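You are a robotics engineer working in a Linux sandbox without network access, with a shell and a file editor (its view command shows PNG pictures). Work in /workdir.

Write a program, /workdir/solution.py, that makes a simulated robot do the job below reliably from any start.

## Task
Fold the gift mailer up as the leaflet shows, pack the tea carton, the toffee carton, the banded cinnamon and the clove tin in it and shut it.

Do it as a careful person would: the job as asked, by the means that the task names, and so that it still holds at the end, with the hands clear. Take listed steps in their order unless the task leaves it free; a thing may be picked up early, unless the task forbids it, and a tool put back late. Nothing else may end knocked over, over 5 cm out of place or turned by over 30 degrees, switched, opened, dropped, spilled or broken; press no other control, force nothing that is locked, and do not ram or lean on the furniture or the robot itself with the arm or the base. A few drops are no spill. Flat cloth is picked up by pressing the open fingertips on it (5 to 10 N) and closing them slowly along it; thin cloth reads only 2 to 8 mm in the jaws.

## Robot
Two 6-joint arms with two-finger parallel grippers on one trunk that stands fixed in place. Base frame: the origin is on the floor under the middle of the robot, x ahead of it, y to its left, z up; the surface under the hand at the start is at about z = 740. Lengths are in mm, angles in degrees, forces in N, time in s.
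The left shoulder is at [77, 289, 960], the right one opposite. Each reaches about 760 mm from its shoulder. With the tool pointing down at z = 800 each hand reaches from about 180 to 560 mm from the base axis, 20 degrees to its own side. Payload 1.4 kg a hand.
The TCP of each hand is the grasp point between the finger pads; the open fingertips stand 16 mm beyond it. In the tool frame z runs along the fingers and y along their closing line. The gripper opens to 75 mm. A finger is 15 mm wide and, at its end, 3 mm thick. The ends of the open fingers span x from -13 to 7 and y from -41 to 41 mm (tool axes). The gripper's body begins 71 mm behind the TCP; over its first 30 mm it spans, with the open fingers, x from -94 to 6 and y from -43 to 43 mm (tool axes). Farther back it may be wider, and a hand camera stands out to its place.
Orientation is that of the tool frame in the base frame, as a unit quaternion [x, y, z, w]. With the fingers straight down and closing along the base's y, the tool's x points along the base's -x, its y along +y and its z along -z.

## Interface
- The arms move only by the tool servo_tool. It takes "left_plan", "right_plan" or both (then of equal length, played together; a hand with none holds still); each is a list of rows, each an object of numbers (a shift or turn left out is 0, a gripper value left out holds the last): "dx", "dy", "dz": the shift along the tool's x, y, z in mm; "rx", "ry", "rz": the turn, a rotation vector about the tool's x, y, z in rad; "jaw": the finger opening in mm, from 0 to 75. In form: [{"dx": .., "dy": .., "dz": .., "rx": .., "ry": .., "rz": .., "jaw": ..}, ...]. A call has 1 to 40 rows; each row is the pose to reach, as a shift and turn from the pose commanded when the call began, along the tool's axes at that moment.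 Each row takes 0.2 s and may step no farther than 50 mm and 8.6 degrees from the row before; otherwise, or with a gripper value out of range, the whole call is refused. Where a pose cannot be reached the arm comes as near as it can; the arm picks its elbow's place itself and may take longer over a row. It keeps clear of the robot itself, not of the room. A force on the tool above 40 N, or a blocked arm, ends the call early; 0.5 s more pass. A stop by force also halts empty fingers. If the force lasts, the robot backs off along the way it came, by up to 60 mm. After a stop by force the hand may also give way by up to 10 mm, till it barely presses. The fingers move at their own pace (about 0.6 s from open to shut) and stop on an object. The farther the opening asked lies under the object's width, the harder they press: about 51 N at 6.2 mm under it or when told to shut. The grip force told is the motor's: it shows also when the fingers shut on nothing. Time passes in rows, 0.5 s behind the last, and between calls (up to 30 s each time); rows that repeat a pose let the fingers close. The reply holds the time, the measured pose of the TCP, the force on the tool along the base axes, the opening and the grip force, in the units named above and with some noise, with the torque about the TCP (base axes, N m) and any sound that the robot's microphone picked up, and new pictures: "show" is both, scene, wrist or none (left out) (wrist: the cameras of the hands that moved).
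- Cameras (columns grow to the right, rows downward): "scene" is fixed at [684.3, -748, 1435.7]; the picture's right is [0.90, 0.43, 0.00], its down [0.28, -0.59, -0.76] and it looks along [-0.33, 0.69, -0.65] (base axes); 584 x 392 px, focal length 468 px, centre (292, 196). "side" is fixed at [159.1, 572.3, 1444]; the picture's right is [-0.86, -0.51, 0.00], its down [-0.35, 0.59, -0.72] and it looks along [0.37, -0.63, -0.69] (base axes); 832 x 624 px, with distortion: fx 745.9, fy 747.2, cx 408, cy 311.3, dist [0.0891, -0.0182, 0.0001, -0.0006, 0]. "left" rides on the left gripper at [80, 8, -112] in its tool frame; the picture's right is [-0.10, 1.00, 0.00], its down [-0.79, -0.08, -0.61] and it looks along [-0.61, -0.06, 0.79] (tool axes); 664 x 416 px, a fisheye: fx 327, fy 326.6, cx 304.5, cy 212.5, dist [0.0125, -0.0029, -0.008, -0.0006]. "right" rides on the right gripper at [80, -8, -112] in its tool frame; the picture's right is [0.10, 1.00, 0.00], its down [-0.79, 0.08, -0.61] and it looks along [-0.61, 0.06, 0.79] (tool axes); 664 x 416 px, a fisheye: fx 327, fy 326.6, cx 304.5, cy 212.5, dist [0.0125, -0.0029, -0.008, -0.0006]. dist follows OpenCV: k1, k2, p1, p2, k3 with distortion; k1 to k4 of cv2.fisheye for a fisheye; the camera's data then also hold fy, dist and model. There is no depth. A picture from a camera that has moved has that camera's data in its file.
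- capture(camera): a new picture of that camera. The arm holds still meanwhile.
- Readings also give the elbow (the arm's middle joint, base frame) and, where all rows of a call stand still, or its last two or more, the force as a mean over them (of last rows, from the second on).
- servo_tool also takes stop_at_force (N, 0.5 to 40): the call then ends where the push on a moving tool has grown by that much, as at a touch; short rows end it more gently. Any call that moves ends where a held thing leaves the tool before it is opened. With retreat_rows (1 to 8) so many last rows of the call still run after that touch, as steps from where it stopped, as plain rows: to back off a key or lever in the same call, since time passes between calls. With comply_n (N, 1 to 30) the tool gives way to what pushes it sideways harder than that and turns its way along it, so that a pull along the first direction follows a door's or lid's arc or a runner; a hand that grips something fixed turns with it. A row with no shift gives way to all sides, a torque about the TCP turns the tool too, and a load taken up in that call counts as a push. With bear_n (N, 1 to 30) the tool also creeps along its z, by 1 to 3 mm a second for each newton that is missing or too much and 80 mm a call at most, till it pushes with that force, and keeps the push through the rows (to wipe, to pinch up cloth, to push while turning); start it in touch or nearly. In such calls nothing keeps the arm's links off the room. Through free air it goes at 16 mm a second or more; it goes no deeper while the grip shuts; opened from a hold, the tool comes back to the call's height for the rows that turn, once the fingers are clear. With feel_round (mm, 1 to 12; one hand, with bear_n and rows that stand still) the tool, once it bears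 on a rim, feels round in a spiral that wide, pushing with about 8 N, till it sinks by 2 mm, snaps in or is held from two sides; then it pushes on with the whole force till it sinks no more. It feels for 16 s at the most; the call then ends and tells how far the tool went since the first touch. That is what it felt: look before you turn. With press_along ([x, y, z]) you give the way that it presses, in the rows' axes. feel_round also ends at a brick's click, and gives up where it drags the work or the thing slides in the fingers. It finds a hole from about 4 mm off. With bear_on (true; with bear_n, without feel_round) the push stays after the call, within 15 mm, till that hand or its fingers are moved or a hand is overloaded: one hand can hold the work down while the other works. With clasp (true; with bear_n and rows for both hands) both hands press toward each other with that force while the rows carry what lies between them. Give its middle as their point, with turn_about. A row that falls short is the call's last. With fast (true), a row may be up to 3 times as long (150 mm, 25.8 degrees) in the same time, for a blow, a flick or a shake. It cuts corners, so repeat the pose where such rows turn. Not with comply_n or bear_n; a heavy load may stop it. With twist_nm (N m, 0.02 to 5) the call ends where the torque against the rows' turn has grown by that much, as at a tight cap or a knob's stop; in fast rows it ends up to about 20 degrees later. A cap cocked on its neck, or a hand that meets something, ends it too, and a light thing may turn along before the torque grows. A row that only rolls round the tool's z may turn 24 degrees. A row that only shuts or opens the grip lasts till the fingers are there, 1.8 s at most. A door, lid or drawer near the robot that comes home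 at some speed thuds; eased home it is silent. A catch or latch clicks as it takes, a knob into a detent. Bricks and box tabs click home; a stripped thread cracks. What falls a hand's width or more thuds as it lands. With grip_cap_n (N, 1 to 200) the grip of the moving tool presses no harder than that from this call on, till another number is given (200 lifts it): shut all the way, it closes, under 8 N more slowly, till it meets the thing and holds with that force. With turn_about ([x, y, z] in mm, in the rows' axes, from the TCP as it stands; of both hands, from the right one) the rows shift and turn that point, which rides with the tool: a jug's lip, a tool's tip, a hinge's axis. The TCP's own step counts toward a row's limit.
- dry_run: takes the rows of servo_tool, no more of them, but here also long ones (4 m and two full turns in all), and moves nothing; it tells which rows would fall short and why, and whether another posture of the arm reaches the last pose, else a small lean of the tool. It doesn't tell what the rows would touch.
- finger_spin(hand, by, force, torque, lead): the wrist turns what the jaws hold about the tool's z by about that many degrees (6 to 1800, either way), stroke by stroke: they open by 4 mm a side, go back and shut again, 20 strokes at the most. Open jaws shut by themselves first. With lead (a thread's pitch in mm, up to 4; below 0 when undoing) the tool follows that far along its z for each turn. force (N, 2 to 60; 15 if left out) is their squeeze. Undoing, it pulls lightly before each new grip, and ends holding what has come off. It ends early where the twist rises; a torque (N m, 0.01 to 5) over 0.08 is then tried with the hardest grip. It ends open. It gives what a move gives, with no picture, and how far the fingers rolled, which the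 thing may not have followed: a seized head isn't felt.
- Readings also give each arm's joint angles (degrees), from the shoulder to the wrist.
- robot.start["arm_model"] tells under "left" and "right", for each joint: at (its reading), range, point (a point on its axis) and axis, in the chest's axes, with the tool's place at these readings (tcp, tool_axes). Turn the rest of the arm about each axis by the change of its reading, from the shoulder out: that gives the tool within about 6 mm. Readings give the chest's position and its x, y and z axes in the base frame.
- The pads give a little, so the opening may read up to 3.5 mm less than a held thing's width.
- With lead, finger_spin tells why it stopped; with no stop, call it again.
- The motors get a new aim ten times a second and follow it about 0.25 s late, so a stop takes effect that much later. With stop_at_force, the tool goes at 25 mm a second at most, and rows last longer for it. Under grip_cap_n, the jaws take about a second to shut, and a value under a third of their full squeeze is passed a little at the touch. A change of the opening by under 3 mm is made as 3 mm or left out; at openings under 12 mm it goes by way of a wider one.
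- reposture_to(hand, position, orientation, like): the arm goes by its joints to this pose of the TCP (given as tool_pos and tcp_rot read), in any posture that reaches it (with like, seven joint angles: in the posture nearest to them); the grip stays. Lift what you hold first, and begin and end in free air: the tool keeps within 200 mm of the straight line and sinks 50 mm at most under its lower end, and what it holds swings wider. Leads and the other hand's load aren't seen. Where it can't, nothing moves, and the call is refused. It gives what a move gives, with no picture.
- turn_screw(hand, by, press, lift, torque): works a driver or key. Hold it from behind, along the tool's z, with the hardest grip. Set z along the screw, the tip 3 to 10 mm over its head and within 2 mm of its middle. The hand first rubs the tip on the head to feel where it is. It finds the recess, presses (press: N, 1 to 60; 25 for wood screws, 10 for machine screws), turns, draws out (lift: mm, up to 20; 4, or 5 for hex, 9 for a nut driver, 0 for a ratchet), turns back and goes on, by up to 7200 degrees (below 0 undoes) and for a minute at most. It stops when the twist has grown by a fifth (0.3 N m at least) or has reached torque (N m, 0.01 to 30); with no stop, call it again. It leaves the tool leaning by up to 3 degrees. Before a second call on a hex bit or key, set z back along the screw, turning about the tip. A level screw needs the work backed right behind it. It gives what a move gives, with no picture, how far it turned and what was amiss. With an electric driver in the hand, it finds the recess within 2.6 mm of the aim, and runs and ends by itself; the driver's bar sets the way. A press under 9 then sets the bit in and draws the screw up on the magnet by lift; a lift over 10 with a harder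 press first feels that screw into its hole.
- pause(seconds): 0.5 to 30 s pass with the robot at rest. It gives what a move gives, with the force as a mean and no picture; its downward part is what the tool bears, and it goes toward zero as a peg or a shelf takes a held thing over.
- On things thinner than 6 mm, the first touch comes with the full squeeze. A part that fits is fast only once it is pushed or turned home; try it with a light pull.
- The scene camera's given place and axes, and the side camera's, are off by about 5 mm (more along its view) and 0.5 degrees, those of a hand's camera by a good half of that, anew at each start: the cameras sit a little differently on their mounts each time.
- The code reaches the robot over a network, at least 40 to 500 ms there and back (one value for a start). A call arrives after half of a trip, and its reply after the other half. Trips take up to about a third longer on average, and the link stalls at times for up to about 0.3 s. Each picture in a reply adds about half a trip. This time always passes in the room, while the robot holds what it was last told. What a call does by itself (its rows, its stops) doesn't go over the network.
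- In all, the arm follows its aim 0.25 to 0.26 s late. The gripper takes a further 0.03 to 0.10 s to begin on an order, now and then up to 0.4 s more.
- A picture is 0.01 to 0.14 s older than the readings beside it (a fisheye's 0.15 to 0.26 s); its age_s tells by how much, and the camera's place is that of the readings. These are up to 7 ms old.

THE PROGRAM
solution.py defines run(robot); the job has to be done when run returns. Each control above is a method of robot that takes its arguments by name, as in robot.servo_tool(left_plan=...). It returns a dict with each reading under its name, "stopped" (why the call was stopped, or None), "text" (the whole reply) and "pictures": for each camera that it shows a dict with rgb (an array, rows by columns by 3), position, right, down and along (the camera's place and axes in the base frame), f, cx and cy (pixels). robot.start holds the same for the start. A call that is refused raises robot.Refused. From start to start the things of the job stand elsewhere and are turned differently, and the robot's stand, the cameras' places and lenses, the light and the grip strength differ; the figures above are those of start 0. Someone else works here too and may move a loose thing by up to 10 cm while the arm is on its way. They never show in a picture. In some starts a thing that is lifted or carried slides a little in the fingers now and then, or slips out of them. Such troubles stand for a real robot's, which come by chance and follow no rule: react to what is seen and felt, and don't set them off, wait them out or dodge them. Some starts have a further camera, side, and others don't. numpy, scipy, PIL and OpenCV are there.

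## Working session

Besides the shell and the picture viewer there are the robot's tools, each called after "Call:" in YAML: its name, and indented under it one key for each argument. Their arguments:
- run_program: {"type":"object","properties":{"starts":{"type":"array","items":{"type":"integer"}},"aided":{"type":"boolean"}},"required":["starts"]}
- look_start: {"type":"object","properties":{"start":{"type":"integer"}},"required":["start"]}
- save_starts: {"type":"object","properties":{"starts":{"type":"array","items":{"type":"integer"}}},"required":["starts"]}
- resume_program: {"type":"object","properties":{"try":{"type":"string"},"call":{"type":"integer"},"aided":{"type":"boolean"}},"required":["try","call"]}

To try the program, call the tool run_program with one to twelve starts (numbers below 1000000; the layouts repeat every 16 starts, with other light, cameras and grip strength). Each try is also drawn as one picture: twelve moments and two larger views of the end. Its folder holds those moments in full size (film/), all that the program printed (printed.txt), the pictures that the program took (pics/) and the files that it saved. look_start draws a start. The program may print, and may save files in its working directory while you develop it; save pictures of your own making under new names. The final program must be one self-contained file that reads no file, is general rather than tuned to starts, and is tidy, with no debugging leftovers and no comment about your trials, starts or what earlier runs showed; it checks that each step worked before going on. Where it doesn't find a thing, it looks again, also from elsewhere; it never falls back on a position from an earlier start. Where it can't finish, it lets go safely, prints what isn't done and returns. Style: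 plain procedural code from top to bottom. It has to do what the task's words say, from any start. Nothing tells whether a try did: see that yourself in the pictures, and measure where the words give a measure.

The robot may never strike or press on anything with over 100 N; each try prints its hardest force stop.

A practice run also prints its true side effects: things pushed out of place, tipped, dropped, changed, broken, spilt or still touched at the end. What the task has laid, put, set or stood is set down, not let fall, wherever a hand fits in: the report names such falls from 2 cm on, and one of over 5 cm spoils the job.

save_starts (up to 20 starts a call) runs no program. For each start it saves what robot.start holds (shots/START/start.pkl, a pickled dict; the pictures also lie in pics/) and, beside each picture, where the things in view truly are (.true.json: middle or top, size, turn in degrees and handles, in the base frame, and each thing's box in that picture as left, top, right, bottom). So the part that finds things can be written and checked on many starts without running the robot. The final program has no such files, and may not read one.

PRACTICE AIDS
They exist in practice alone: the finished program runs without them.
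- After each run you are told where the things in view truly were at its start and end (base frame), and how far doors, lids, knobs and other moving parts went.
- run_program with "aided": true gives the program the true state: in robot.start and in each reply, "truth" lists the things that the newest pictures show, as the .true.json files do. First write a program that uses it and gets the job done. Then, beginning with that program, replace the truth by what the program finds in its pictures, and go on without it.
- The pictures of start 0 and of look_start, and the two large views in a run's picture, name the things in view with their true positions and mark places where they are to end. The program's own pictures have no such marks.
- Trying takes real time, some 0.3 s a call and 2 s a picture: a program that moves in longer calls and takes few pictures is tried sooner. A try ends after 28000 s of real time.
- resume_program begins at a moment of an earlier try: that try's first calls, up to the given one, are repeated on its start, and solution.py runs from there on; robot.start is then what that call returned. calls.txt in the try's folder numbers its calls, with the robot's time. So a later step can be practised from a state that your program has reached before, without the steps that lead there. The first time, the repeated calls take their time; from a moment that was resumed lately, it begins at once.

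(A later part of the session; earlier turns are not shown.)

View /tmp/g.png

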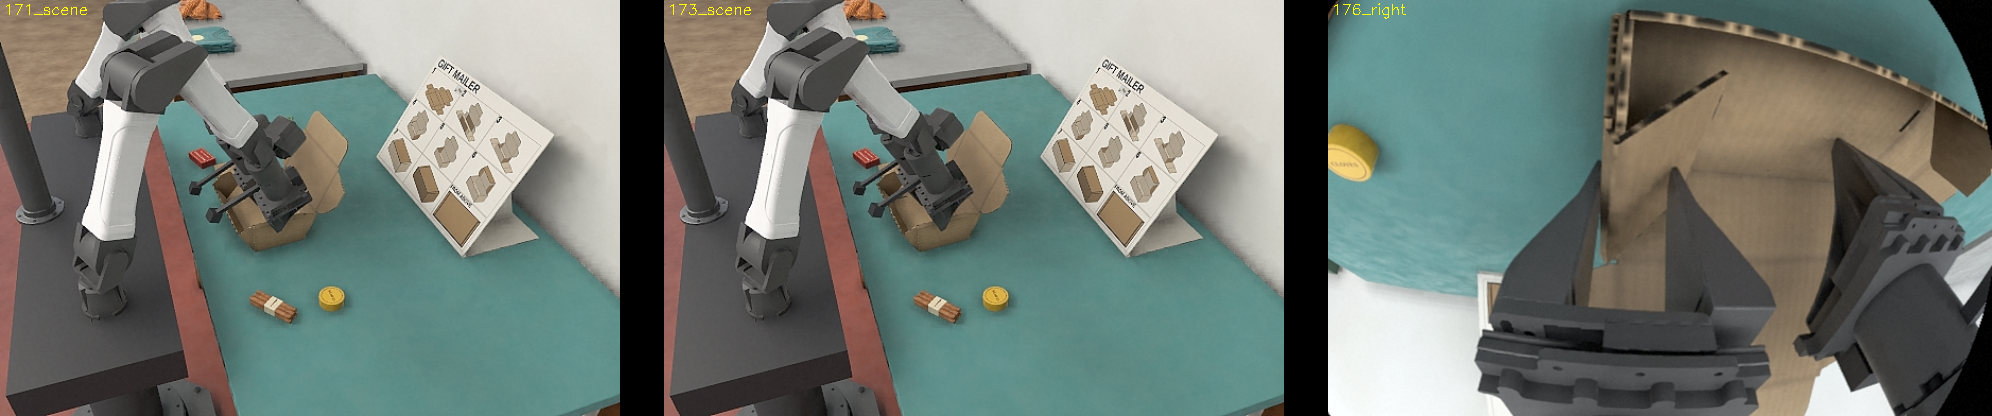

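```bash
cd /workdir; ls; cat parts/10_model.py
```

```text
D.py
F.py
L.py
__pycache__
dev.py
kin.py
last.sh
lib0.py
parts
pics
runs
s0.pkl
shots
show.py
solution.py
start0
import re

import cv2
import numpy as np
from scipy.ndimage import gaussian_filter, gaussian_filter1d, map_coordinates
from scipy.spatial.transform import Rotation

TABLE = 740.0
CARD = 2.8
X, Y, Z = np.eye(3)
SIDE = {"left": 1, "right": -1}
OTHER = {"left": "right", "right": "left"}


def unit(vector):
    return vector / (np.linalg.norm(vector, axis=-1, keepdims=True) + 1e-12)


def dot(a, b):
    return np.sum(a * b, axis=-1)


def turn(axis, degrees):
    x, y, z = axis
    cross = np.array([[0, -z, y], [z, 0, -x], [-y, x, 0]])
    angle = np.radians(degrees)
    return np.eye(3) + np.sin(angle) * cross + (1 - np.cos(angle)) * cross @ cross


def wrap(degrees, period=360):
    return (degrees + period / 2) % period - period / 2


# ---------------------------------------------------------------- the arms

JOINT_POINTS = np.array([[60, 0, 960], [80, 0, 960], [80, 0, 1224], [325, 0, 1284],
                         [325, 0, 1210], [325, 0, 1174.0]]) - 300 * Y
JOINT_AXES = np.array([Z, Y, Y, Y, -X, -Z])
JOINT_ZERO = np.array([0, 0, 90, 90, 90, 0.0])
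JOINT_LOW = np.array([-148, -88, 2, -88, 2, -118.0])
JOINT_HIGH = np.array([173, 118, 175, 88, 178, 118.0])
TOOL_ZERO = np.array([281, -300, 1043.7])
TOOL_DOWN = np.diag([-1, 1, -1.0])


def forward(hand, joints):
    """TCP, tool axes, and a point on and the direction of each joint's axis."""
    rot, shift, points, axes = np.eye(3), np.zeros(3), [], []
    for point, axis, angle in zip(JOINT_POINTS, JOINT_AXES, joints - JOINT_ZERO):
        points.append(rot @ point + shift)
        axes.append(rot @ axis)
        step = turn(axis, angle)
        shift = shift + rot @ (point - step @ point)
        rot = rot @ step
    mirror = np.diag([1, -SIDE[hand], 1])
    return (mirror @ (rot @ TOOL_ZERO + shift), mirror @ rot @ TOOL_DOWN @ mirror,
            np.array(points) @ mirror, -SIDE[hand] * np.array(axes) @ mirror)


def inverse(hand, position, rot):
    """Joint angles for a tool pose, and the room left to the nearest limit."""
    mirror = np.diag([1, -SIDE[hand], 1])
    position, rot = mirror @ position, mirror @ rot @ mirror
    wrist = position - 166.3 * rot[:, 2] - 44 * rot[:, 0] - JOINT_POINTS[0]
    swing = np.degrees(np.arctan2(wrist[1], wrist[0]))
    rot = turn(Z, -swing) @ rot
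    pitch = np.arctan2(-rot[0, 2], -rot[2, 2])
    lean = -np.degrees(np.arcsin(np.clip(rot[1, 2], -1, 1)))
    rest = (turn(Y, np.degrees(pitch)) @ turn(-X, lean)).T @ rot @ TOOL_DOWN
    out = np.hypot(wrist[0], wrist[1]) - 20 + 74 * np.sin(pitch)
    up = wrist[2] + 74 * np.cos(pitch)
    upper, fore, span = 264, np.hypot(245, 60), np.hypot(out, up)
    bend = np.arccos(np.clip((span**2 - upper**2 - fore**2) / (2 * upper * fore), -1, 1))
    shoulder = np.arctan2(out, up) - np.arctan2(fore * np.sin(bend), upper + fore * np.cos(bend))
    elbow = bend + np.arctan2(60, 245)
    joints = np.r_[swing, np.degrees([shoulder, elbow, pitch + np.pi - shoulder - elbow]),
                   90 + lean, -np.degrees(np.arctan2(rest[1, 0], rest[0, 0]))]
    return joints, min((joints - JOINT_LOW).min(), (JOINT_HIGH - joints).min(),
                       upper + fore - span)


# -------------------------------------------------------------- the mailer
# Its own axes: x from the front wall to the lid, y to the left, z up.

def mirrored(half):
    return half + [(x, -y) for x, y in half[::-1]]


def lay_out_panels():
    """Each panel's parent, its way out from its crease, that crease's place, and its outline."""
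    panels = {
        "base": (None, X, 0, mirrored([(-56.5, 103.2), (56.5, 103.2)])),
        "front": ("base", -X, 56.5, mirrored(
            [(-56.5, 100), (-119.2, 100), (-119.2, 10), (-113, 8), (-109.5, 3)])),
        "back": ("base", X, 56.5, mirrored([(56.5, 100), (119.5, 100)])),
        "lid": ("back", X, 119.5, mirrored([(119.5, 92), (229.5, 92)])),
        "tuck": ("lid", X, 229.5, mirrored(
            [(229.5, 87.8), (264, 87.8), (275, 85), (283.5, 77), (286.3, 66)])),
    }
    ear = np.array([(59, 100), (59, 152), (102, 152), (115.6, 128), (117, 100)])
    wing = [(120, 92), (124.4, 104.4), (135, 120.3), (152, 135.4), (171, 146), (204, 146),
            (223.6, 92)]
    inner = [(54, 173), (51, 233.7), (41, 233.7), (40, 236), (20, 236), (19, 233.7)]
    for side, sign in SIDE.items():
        for name, parent, crease, outline in [
            ("front ear", "front", 100, ear * (-1, 1)),
            ("back ear", "back", 100, ear),
            ("wing", "lid", 92, wing),
            ("outer", "base", 103.2,
             [(58.2, 103.2), (58.2, 166.3), (-58.2, 166.3), (-58.2, 103.2)]),
            ("top", side + " outer", 166.3, [(54, 166.3), (54, 173), (-54, 173), (-54, 166.3)]),
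            ("inner", side + " top", 173, inner + [(-x, y) for x, y in inner[::-1]]),
        ]:
            panels[f"{side} {name}"] = (parent, sign * Y, crease, np.array(outline) * (1, sign))
    return panels


PANELS = lay_out_panels()
NAMES = list(PANELS)
PARENTS = [NAMES.index(panel[0]) if panel[0] else -1 for panel in PANELS.values()]
SLOTS = [np.array([(18, 93), (41.5, 93), (41.5, 98.5), (18, 98.5)]) * (a, b)
         for a in (1, -1) for b in (1, -1)]


def draw_blank():
    """The flat blank as a map of panel numbers, two cells a millimetre."""
    chart = np.full((1200, 1200), -1, np.int16)
    shapes = [(panel[3], number) for number, panel in enumerate(PANELS.values())]
    for outline, number in shapes + [(slot, -1) for slot in SLOTS]:
        cv2.fillPoly(chart, [np.int32(np.round(np.array(outline) * 2 + 600))], number)
    return chart


BLANK = draw_blank()


def panel_at(flat):
    cell = np.clip(np.round(flat[..., :2] * 2 + 600), 0, 1199).astype(int)
    return BLANK[cell[..., 1], cell[..., 0]]


def sample_edges():
    """Points along all edges: panel, place, outward normal, and whether it is a crease."""
    rows = []
    shapes = [(panel[3], number) for number, panel in enumerate(PANELS.values())]
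    for outline, number in shapes + [(slot, 0) for slot in SLOTS]:
        corners = np.c_[np.array(outline, float), np.zeros(len(outline))]
        for a, b in zip(corners, np.roll(corners, -1, axis=0)):
            count = int(np.linalg.norm(b - a) / 4)
            for point in a + np.outer((np.arange(count) + 0.5) / max(count, 1), b - a):
                normal = unit(np.cross(b - a, Z))
                if panel_at(point - 1.5 * normal) != number:
                    normal = -normal
                beyond = panel_at(point + 1.5 * normal)
                if beyond < 0 or PARENTS[beyond] != number:
                    rows.append((number, point, normal, beyond >= 0 and beyond == PARENTS[number]))
    return [np.array(column) for column in zip(*rows)]


EDGE_PANEL, EDGE_POINT, EDGE_NORMAL, EDGE_CREASE = sample_edges()

# What is estimated: the mailer's place, its creases, and the errors of joints and cameras.
PLACE = slice(0, 3)
CREASE = {name: 2 + number for number, name in enumerate(NAMES) if number}
BUILD = {"left": slice(19, 32), "right": slice(32, 45)}
PLAY = {"left": slice(45, 51), "right": slice(51, 57)}
MOUNT = {"left": slice(57, 63), "right": slice(63, 69), "scene": slice(69, 75),
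         "side": slice(75, 81)}


def panel_frames(values):
    """For each panel the turn and shift that take the flat blank to the room."""
    rots = [turn(Z, values[2])]
    shifts = [np.array([values[0], values[1], TABLE + CARD / 2])]
    for name, parent in zip(NAMES[1:], PARENTS[1:]):
        out, crease = PANELS[name][1:3]
        step = turn((out[1], -out[0], 0), values[CREASE[name]])
        shifts.append(shifts[parent] + rots[parent] @ (out - step @ out) * crease)
        rots.append(rots[parent] @ step)
    return np.array(rots), np.array(shifts)


def card_hits(frames, eye, points):
    """How far from the eye each ray through the points meets each panel (inf for a miss)."""
    rots, shifts = frames
    eyes = np.einsum("kji,kj->ki", rots, eye - shifts)[:, None]
    rays = np.einsum("kji,nj->kni", rots, unit(points - eye))
    far = -eyes[..., 2] / (rays[..., 2] + 1e-9)
    hit = panel_at(eyes + far[..., None] * rays) == np.arange(len(NAMES))[:, None]
    return np.where(hit & (far > 0), far, np.inf)
```

```bash
cd /workdir; cat parts/20_see.py parts/30_move.py
```

```text
# ------------------------------------------------------------------ seeing

CARD_HUE = np.array([0.07, 0.085])
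TABLE_HUE = np.array([-0.135, 0.015])
JOINT_PLAY = np.array([0.1, 0.12, 0.12, 0.25, 0.25, 0.25])
BACKLASH = np.array([0.17, 0.08, 0.06, 0.06, 0.1, 0.06])
belief = {}
arms = {}


def start_belief():
    build = [1, 1.5, 1.5, 2.5, 1.5, 1.5, 5, 5, 5, 3, 3, 0.7, 0.7]
    spread = np.r_[300, 300, 90, np.full(16, 0.2), build, build, JOINT_PLAY, JOINT_PLAY,
                   np.tile([2.5, 2.5, 4, 0.35, 0.35, 0.35], 2), np.tile([5, 5, 8, 0.5, 0.5, 0.5], 2)]
    belief.update(values=np.zeros(len(spread)), cover=np.diag(spread**2))


def assume(index, value, spread):
    """Forget what was known of some estimates and start them anew."""
    belief["values"][index] = value
    belief["cover"][index, :] = belief["cover"][:, index] = 0
    doubt(index, spread)


def doubt(index, spread):
    index = np.arange(len(belief["values"]))[index]
    belief["cover"][index, index] += np.square(spread)


def true_tool(hand, joints, values):
    """Where the tool really is: the joints' zeros, the arm's seat and its links are all off."""
    error = values[BUILD[hand]]
    position, rot, points, axes = forward(hand, joints + error[:6] + values[PLAY[hand]])
    slides = np.vstack([X, Y, Z, unit(points[2] - points[1]), unit(points[3] - points[2])])
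    seat = turn(X, error[11]) @ turn(Y, error[12])
    position = points[0] + seat @ (position + error[6:11] @ slides - points[0])
    return position, seat @ rot, points, axes, slides


def take_view(name, picture):
    """A picture with its hue, its masks of card and table, and the joints behind it."""
    rgb = gaussian_filter(picture["rgb"].astype(np.float32), (0.7, 0.7, 0))
    light = rgb.sum(axis=2) + 20
    hue = (rgb[..., :2] - rgb[..., 1:]) / light[..., None]
    card = (np.linalg.norm(hue - CARD_HUE, axis=2) < 0.045) & (light > 80)
    table = np.linalg.norm(hue - TABLE_HUE, axis=2) < 0.06
    view = dict(picture, name=name, hue=hue, light=light, card=card, table=table)
    if name in SIDE:
        arm = arms[name]
        view.update(read=forward(name, arm["read"]), joints=arm["read"] - arm["way"] * BACKLASH)
    return view


def true_camera(view, values):
    """A camera's place and axes, with the estimated errors taken out."""
    name = view["name"]
    eye, axes = np.array(view["position"]), np.c_[view["right"], view["down"], view["along"]]
    if name in SIDE:
        position, rot = true_tool(name, view["joints"], values)[:2]
        change = rot @ view["read"][1].T
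        eye, axes = position + change @ (eye - view["read"][0]), change @ axes
    error = values[MOUNT[name]]
    return eye + axes @ error[:3], axes @ Rotation.from_rotvec(np.radians(error[3:])).as_matrix()


def project(view, camera, points):
    local = (points - camera[0]) @ camera[1]
    radius = np.hypot(local[..., 0], local[..., 1]) + 1e-9
    angle = np.arctan2(radius, local[..., 2])
    k = view.get("dist", np.zeros(5))
    if view.get("model") == "fisheye":
        bent = np.minimum(angle, 1.3) * np.polyval(np.r_[k[::-1], 1], np.minimum(angle, 1.3)**2)
    else:
        bent = np.tan(np.minimum(angle, 0.9))
        bent = bent * (1 + k[0] * bent**2 + k[1] * bent**4)
    focal = np.array([view["f"], view.get("fy", view["f"])])
    return local[..., :2] * (bent / radius)[..., None] * focal + (view["cx"], view["cy"])


def read(image, pixels, order=1):
    return map_coordinates(image, [pixels[..., 1], pixels[..., 0]], order=order,
                           output=np.float32, cval=0)


def visible_edges(values, eye):
    """The mailer's edge points in sight: panel, place, way across, and what lies behind."""
    frames = rots, shifts = panel_frames(values)
    rot = rots[EDGE_PANEL]
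    points = np.einsum("nij,nj->ni", rot, EDGE_POINT) + shifts[EDGE_PANEL]
    normal, face = np.einsum("nij,nj->ni", rot, EDGE_NORMAL), rot[:, :, 2]
    ray = unit(points - eye)
    across = unit(np.cross(np.cross(face, normal), ray))
    across *= np.sign(dot(across, normal))[:, None]
    hidden = card_hits(frames, eye, points).min(axis=0) < dot(points - eye, ray) - 5
    free = np.isinf(card_hits(frames, eye, points + 4 * across).min(axis=0)) & ~EDGE_CREASE
    skin = np.where(free | (dot(normal, ray) > 0), np.sign(dot(across, face)), 0)
    skin = np.where(EDGE_CREASE, -np.sign(dot(face, ray)), skin)
    points = points + face * (skin * CARD / 2)[:, None]
    return EDGE_PANEL[~hidden], points[~hidden], across[~hidden], free[~hidden]


def match_edges(view, values, reach):
    """Find the edges within reach pixels of where they are expected; the misses are in mm."""
    camera = true_camera(view, values)
    panel, points, across, free = visible_edges(values, camera[0])
    pixels = project(view, camera, points)
    way = project(view, camera, points + across) - pixels
    scale = np.linalg.norm(way, axis=1) + 1e-9
    steps = np.arange(-reach - 5, reach + 5.1, 0.5)
    lines = pixels[:, None] + steps[:, None] * unit(way)[:, None]
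    card, table = read(view["card"], lines, 0), read(view["table"], lines, 0)
    inside = np.maximum(card[:, :-20], card[:, 4:-16])
    red = read(view["hue"][..., 0], lines)
    rim = (red[:, 7:-13] - red[:, 13:-7]) * inside * np.maximum(table[:, 20:], table[:, 16:-4])
    shade = np.log(read(view["light"], lines) + 1)
    line = gaussian_filter1d(np.abs(shade[:, 8:-12] - shade[:, 12:-8]), 3, axis=1)
    line *= inside * np.maximum(card[:, 20:], card[:, 16:-4]) * (reach <= 6)
    strength = np.where(free[:, None], rim / 0.07, line / 0.04)
    best = strength.argmax(axis=1)
    near = np.abs(np.arange(strength.shape[1]) - best[:, None]) <= 4
    weight = near * np.maximum(strength - 0.6 * strength.max(axis=1, keepdims=True), 0)
    miss = weight @ steps[10:-10] / (weight.sum(axis=1) + 1e-9) / scale
    found = (strength.max(axis=1) > 1) & (best > 0) & (best < strength.shape[1] - 1)
    noise = np.where(free, 0.4, 1.2) + 1 / scale
    return panel[found], points[found], across[found], miss[found], noise[found], scale[found]


def sensitivity(view, values, points, across, panel=None):
    """How far the points seem to shift across their edges for a unit of each estimate."""
    def lever(point, axis):
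        return np.radians(dot(across, np.cross(axis, points - point)))

    name = view["name"]
    table = np.zeros((len(points), len(values)))
    eye, axes = true_camera(view, values)
    table[:, MOUNT[name]] = -np.c_[across @ axes, np.transpose([lever(eye, a) for a in axes.T])]
    if panel is None:
        return table
    if name in SIDE:
        pivots, axes, slides = true_tool(name, view["joints"], values)[2:]
        table[:, PLAY[name]] = -np.transpose([lever(*joint) for joint in zip(pivots, axes)])
        table[:, BUILD[name]] = np.c_[table[:, PLAY[name]], -across @ slides.T,
                                      -lever(pivots[0], X), -lever(pivots[0], Y)]
    rots, shifts = panel_frames(values)
    table[:, PLACE] = np.c_[across[:, :2], lever(shifts[0], Z)]
    chain = panel.copy()
    while chain.max(initial=0) > 0:
        for number in np.unique(chain[chain > 0]):
            out, crease = PANELS[NAMES[number]][1:3]
            swing = lever(rots[number] @ out * crease + shifts[number],
                          rots[number] @ np.cross(out, Z))
            table[chain == number, CREASE[NAMES[number]]] = swing[chain == number]
        chain = np.where(chain > 0, np.take(PARENTS, chain), 0)
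    return table


def fit_views(views, reaches=(20, 12, 6, 4, 3, 3)):
    """Improve the belief by the edges in these views."""
    prior, values = np.linalg.inv(belief["cover"]), belief["values"].copy()
    for reach in reaches:
        found = [match_edges(view, values, reach) for view in views]
        table = np.vstack([sensitivity(view, values, points, across, panel)
                           for view, (panel, points, across, *_) in zip(views, found)])
        miss, noise, scale = (np.concatenate(column) for column in list(zip(*found))[3:])
        step = np.zeros(len(values))
        for width in (reach / 2, reach / 4, reach / 5):
            weight = 1 / (1 + ((miss - table @ step) * scale / width)**2) / (2 * noise)**2
            known = prior + table.T @ (table * weight[:, None])
            step = np.linalg.solve(known, table.T @ (weight * miss)
                                   + prior @ (belief["values"] - values))
        values += step
    belief.update(values=values, cover=np.linalg.inv(known))
    return len(miss), np.median(np.abs(miss - table @ step) * scale)


def measure(table, miss, noise):
    """Improve the belief by measurements with these sensitivities."""
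    cover = belief["cover"]
    gain = cover @ table.T @ np.linalg.inv(table @ cover @ table.T + noise**2 * np.eye(len(miss)))
    belief.update(values=belief["values"] + gain @ miss, cover=cover - gain @ table @ cover)


def find_fingertip(brightness, pixel):
    """The middle of the topmost part of the dark finger near a pixel."""
    column, row = np.int32(pixel) - (28, 32)
    patch = brightness[row:row + 58, column:column + 57].astype(float)
    dark, light = np.percentile(patch[-8:], 10), np.percentile(patch[:24], 25)
    share = np.clip((light - patch) / (light - dark + 1e-6) * 2 - 0.5, 0, 1)
    solid = cv2.morphologyEx(np.uint8(share > 0.5), cv2.MORPH_OPEN, np.ones((3, 3)))
    count, labels = cv2.connectedComponents(solid)
    if count < 2 or light < dark + 25:
        return None
    finger = labels == np.bincount(labels[-1], minlength=count)[1:].argmax() + 1
    if finger[:3].any() or not 120 < finger.sum() < 1600:
        return None
    share *= cv2.dilate(np.uint8(finger), np.ones((5, 5)))
    above = np.cumsum(share.sum(axis=1)) - share.sum(axis=1)
    share *= np.clip((30 - above) / (share.sum(axis=1) + 1e-6), 0, 1)[:, None]
    return np.tensordot(np.indices(share.shape)[::-1], share) / share.sum() + (column, row)


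def fit_fingertips(views):
    """Learn how a hand's camera sits from the open fingertips, which are dark in all its views."""
    view, values = views[-1], belief["values"]
    brightness = np.max([view["rgb"] for view in views], axis=(0, 3))
    position, rot = true_tool(view["name"], view["joints"], values)[:2]
    camera = true_camera(view, values)
    tables, misses = [], []
    for point in position + np.array([[5, -38.9, 15], [5, 38.9, 15]]) @ rot.T:
        pixel = project(view, camera, point)
        seen = find_fingertip(brightness, pixel)
        if seen is None:
            return False
        across = aim(point - camera[0], camera[1][:, 0]).T[:2]
        misses.append(np.linalg.solve((project(view, camera, point + across) - pixel).T,
                                      seen - pixel))
        tables.append(sensitivity(view, values, np.array([point, point]), across))
    measure(np.vstack(tables), np.concatenate(misses), 0.3)
    return True


# ------------------------------------------------------------------ moving
# The joints are soft, so a push is made by commanding each joint as much
# beyond its place as its spring needs to give the torque.

STIFFNESS = np.radians([80, 80, 80, 10, 10, 10.0])
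FRICTION = np.array([0.3, 0.85, 0.5, 0.55, 0.35, 0.45]) + BACKLASH
TIP = np.array([-1.5, 0, 16])
NO_FORCE = np.zeros(3)


class Trouble(Exception):
    """A step could not be done as planned."""


def note_readings(reply):
    for hand, arm in arms.items():
        if hand + "_joint angles" in reply:
            arm["read"] = np.delete(np.array(reply[hand + "_joint angles"], float), 2)
        if hand + "_grip_width" in reply:
            arm["width"] = reply[hand + "_grip_width"]


def rest_where_read(hand):
    arm = arms[hand]
    arm.update(sent=arm["read"], planned=arm["read"], way=np.zeros(6), force=NO_FORCE,
               torque=np.zeros(6))


def aim(along, camera_side):
    """Tool axes with the fingers along one way and the hand's camera toward another."""
    z = unit(along)
    x = unit(camera_side - z * dot(camera_side, z))
    return np.c_[x, np.cross(z, x), z]


def where(hand, point=TIP, which="read"):
    """The place of a point of the tool, and the tool's axes."""
    arm = arms[hand]
    joints = arm[which] - (arm["way"] * BACKLASH if which == "read" else 0)
    position, rot = true_tool(hand, joints, belief["values"])[:2]
    return position + rot @ point, rot


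def solve(hand, place, rot, point=TIP):
    """The joint readings that bring a point of the tool to a place, and the room left."""
    goal = position = place - rot @ point
    asked = rot
    for _ in range(3):
        got, got_rot = true_tool(hand, inverse(hand, position, asked)[0], belief["values"])[:2]
        position, asked = position + goal - got, rot @ got_rot.T @ asked
    return inverse(hand, position, asked)


def reach(hand, place, rot, point=TIP):
    """The joints for a pose; at the end of the arm's range the fingers point a little outward."""
    axis = unit(np.cross(place - forward(hand, JOINT_ZERO)[2][0], Z))
    for pitch in range(0, 21, 2):
        joints, room = solve(hand, place, turn(axis, pitch) @ rot, point)
        if room > 3:
            return joints
    raise Trouble(f"the {hand} hand cannot reach {np.round(place)}")


def command(hand, joints, force=NO_FORCE, point=TIP):
    """What to send so that the arm rests at these joints and pushes with this force."""
    arm = arms[hand]
    position, rot, pivots, axes = forward(hand, joints)
    torque = np.cross(axes, position + rot @ point - pivots) @ force / 1000
    way = np.clip(arm["way"] + (joints - arm["planned"]) / 0.1, -1, 1)
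    arm.update(planned=joints, way=way, force=force, torque=torque)
    return np.clip(joints + way * FRICTION + torque / STIFFNESS, JOINT_LOW + 0.5, JOINT_HIGH - 0.5)


def path(hand, *stops, point=TIP, step=25):
    """Commands for straight moves through stops of (place, axes) or (place, axes, force)."""
    legs = []
    place, rot = where(hand, point, "planned")
    force = arms[hand]["force"]
    for stop in stops:
        goal, goal_rot, goal_force = (*stop, NO_FORCE)[:3]
        swing = Rotation.from_matrix(goal_rot @ rot.T).as_rotvec()
        count = 1 + int(max(np.linalg.norm(goal - place) / step, np.linalg.norm(swing) / 0.09,
                            np.linalg.norm(goal_force - force) / 2.5))
        for part in np.arange(1, count + 1) / count:
            joints = reach(hand, place + (goal - place) * part,
                           Rotation.from_rotvec(swing * part).as_matrix() @ rot, point)
            legs.append((joints, force + (goal_force - force) * part))
        place, rot, force = goal, goal_rot, goal_force
    return [command(hand, joints, force, point) for joints, force in legs]


def swing_path(hand, joints):
    """Commands that take the arm by its joints to another posture."""
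    start = arms[hand]["planned"]
    count = 1 + int(np.abs(joints - start).max() / 6)
    return [command(hand, start + (joints - start) * part)
            for part in np.arange(1, count + 1) / count]


def gap(hand, start, end):
    """The shift and turn between two commands, along the tool's axes at the first."""
    (a, a_rot), (b, b_rot) = forward(hand, start)[:2], forward(hand, end)[:2]
    return np.r_[a_rot.T @ (b - a), Rotation.from_matrix(a_rot.T @ b_rot).as_rotvec()]


def short_rows(plans):
    """The hands' commands side by side, with rows put in between where a step is too long."""
    rows = [{hand: arms[hand]["sent"] for hand in plans}]
    for number in range(max(len(plan) for plan in plans.values())):
        last = rows[-1]
        row = {hand: plan[min(number, len(plan) - 1)] for hand, plan in plans.items()}
        gaps = np.array([gap(hand, last[hand], row[hand]) for hand in plans])
        parts = 1 + int(max(np.linalg.norm(gaps[:, :3], axis=1).max() / 42,
                            np.linalg.norm(gaps[:, 3:], axis=1).max() / 0.135))
        rows += [{hand: last[hand] + (row[hand] - last[hand]) * (part + 1) / parts
                  for hand in plans} for part in range(parts)]
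    return rows[1:]


def send(robot, plans, jaws=None, settle=1, patience=4, **options):
    """Play the hands' commands together.

    Card that yields between the fingers reads as a thing lost from them. That stop slackens
    both arms, so they take up their commands again, as many times as patience allows.
    """
    rows = short_rows(plans)
    rows += rows[-1:] * settle
    for hand, jaw in (jaws or {}).items():
        arms[hand]["jaw"] = jaw
    while rows:
        calls = {hand + "_plan": [
            dict(zip(("dx", "dy", "dz", "rx", "ry", "rz"),
                     gap(hand, arms[hand]["sent"], row[hand]).tolist()), jaw=float(arms[hand]["jaw"]))
            for row in rows[:40]] for hand in rows[0]}
        reply = robot.servo_tool(**calls, **options)
        note_readings(reply)
        lost = re.search(r"row (\d+).*left the tool", reply["stopped"] or "")
        if lost and patience:
            patience -= 1
            rest = rows[min(int(lost[1]), 40, len(rows)) - 1:]
            plans = {hand: [row.get(hand, arm["sent"]) for row in rest] for hand, arm in arms.items()}
            for hand, arm in arms.items():
                arm["sent"] = arm["read"]
                plans[hand][:1] = np.linspace(arm["read"], plans[hand][0], 6)[1:]
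            rows = short_rows(plans)
        elif reply["stopped"] or "short" in reply["text"]:
            for hand in arms if reply["stopped"] else rows[0]:
                rest_where_read(hand)
            raise Trouble(f"a move ended early ({reply['stopped'] or 'out of reach'})")
        else:
            for hand, joints in rows[:40][-1].items():
                arms[hand]["sent"] = joints
            rows = rows[40:]


def move(robot, hand, *stops, point=TIP, step=25, jaw=None, **options):
    jaws = None if jaw is None else {hand: jaw}
    send(robot, {hand: path(hand, *stops, point=point, step=step)}, jaws, **options)


def follow(robot, hand, stops, point=TIP, most=8):
    """Go through stops of (place, axes, force, opening), making up for each lag by more force."""
    extra = NO_FORCE
    for place, rot, force, jaw in stops:
        move(robot, hand, (place, rot, force + extra), point=point, step=12, jaw=jaw)
        position, rot, pivots, axes = forward(hand, arms[hand]["read"])
        lever = np.cross(axes, position + rot @ point - pivots)
        give = lever.T @ (lever / STIFFNESS[:, None]) * np.radians(1) / 1000
        extra = extra + 0.7 * np.linalg.solve(give, place - where(hand, point)[0])
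        extra *= min(1, most / np.linalg.norm(extra))


def set_jaws(robot, hand, jaw, cap=200):
    send(robot, {hand: [arms[hand]["sent"]] * 5}, {hand: jaw}, grip_cap_n=cap)
    return arms[hand]["width"]


def at(x, y, z):
    """A place in the mailer's axes, z counted from the table."""
    return np.r_[belief["values"][:2], TABLE] + toward(x, y, z)


def toward(x, y, z):
    return turn(Z, belief["values"][2]) @ (x, y, z)


def on(panel, point, angles=None):
    """Where a point of the flat blank is now, or would be with some creases at other angles."""
    values = belief["values"].copy()
    for crease, angle in (angles or {}).items():
        values[CREASE[crease]] = angle
    rots, shifts = panel_frames(values)
    return rots[NAMES.index(panel)] @ point + shifts[NAMES.index(panel)]


def tool(along, camera_side):
    """Tool axes from two ways in the mailer's axes."""
    return aim(toward(*along), toward(*camera_side))


def fingertip(hand, rot, way):
    """The tip, in the tool's axes, of the finger that stands farther along a way."""
    return TIP + Y * np.sign(rot[:, 1] @ way) * (arms[hand]["width"] / 2 + 1.2)


def photograph(robot, name):
    reply = robot.capture(camera=name)
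    note_readings(reply)
    return take_view(name, reply["pictures"][name])


def look(robot, *names, reaches=(20, 12, 6, 4, 3, 3)):
    views = [photograph(robot, name) for name in names]
    for name in set(names) & set(SIDE):
        assume(PLAY[name], 0, JOINT_PLAY)
    fit_views(views, reaches)
    return views
```

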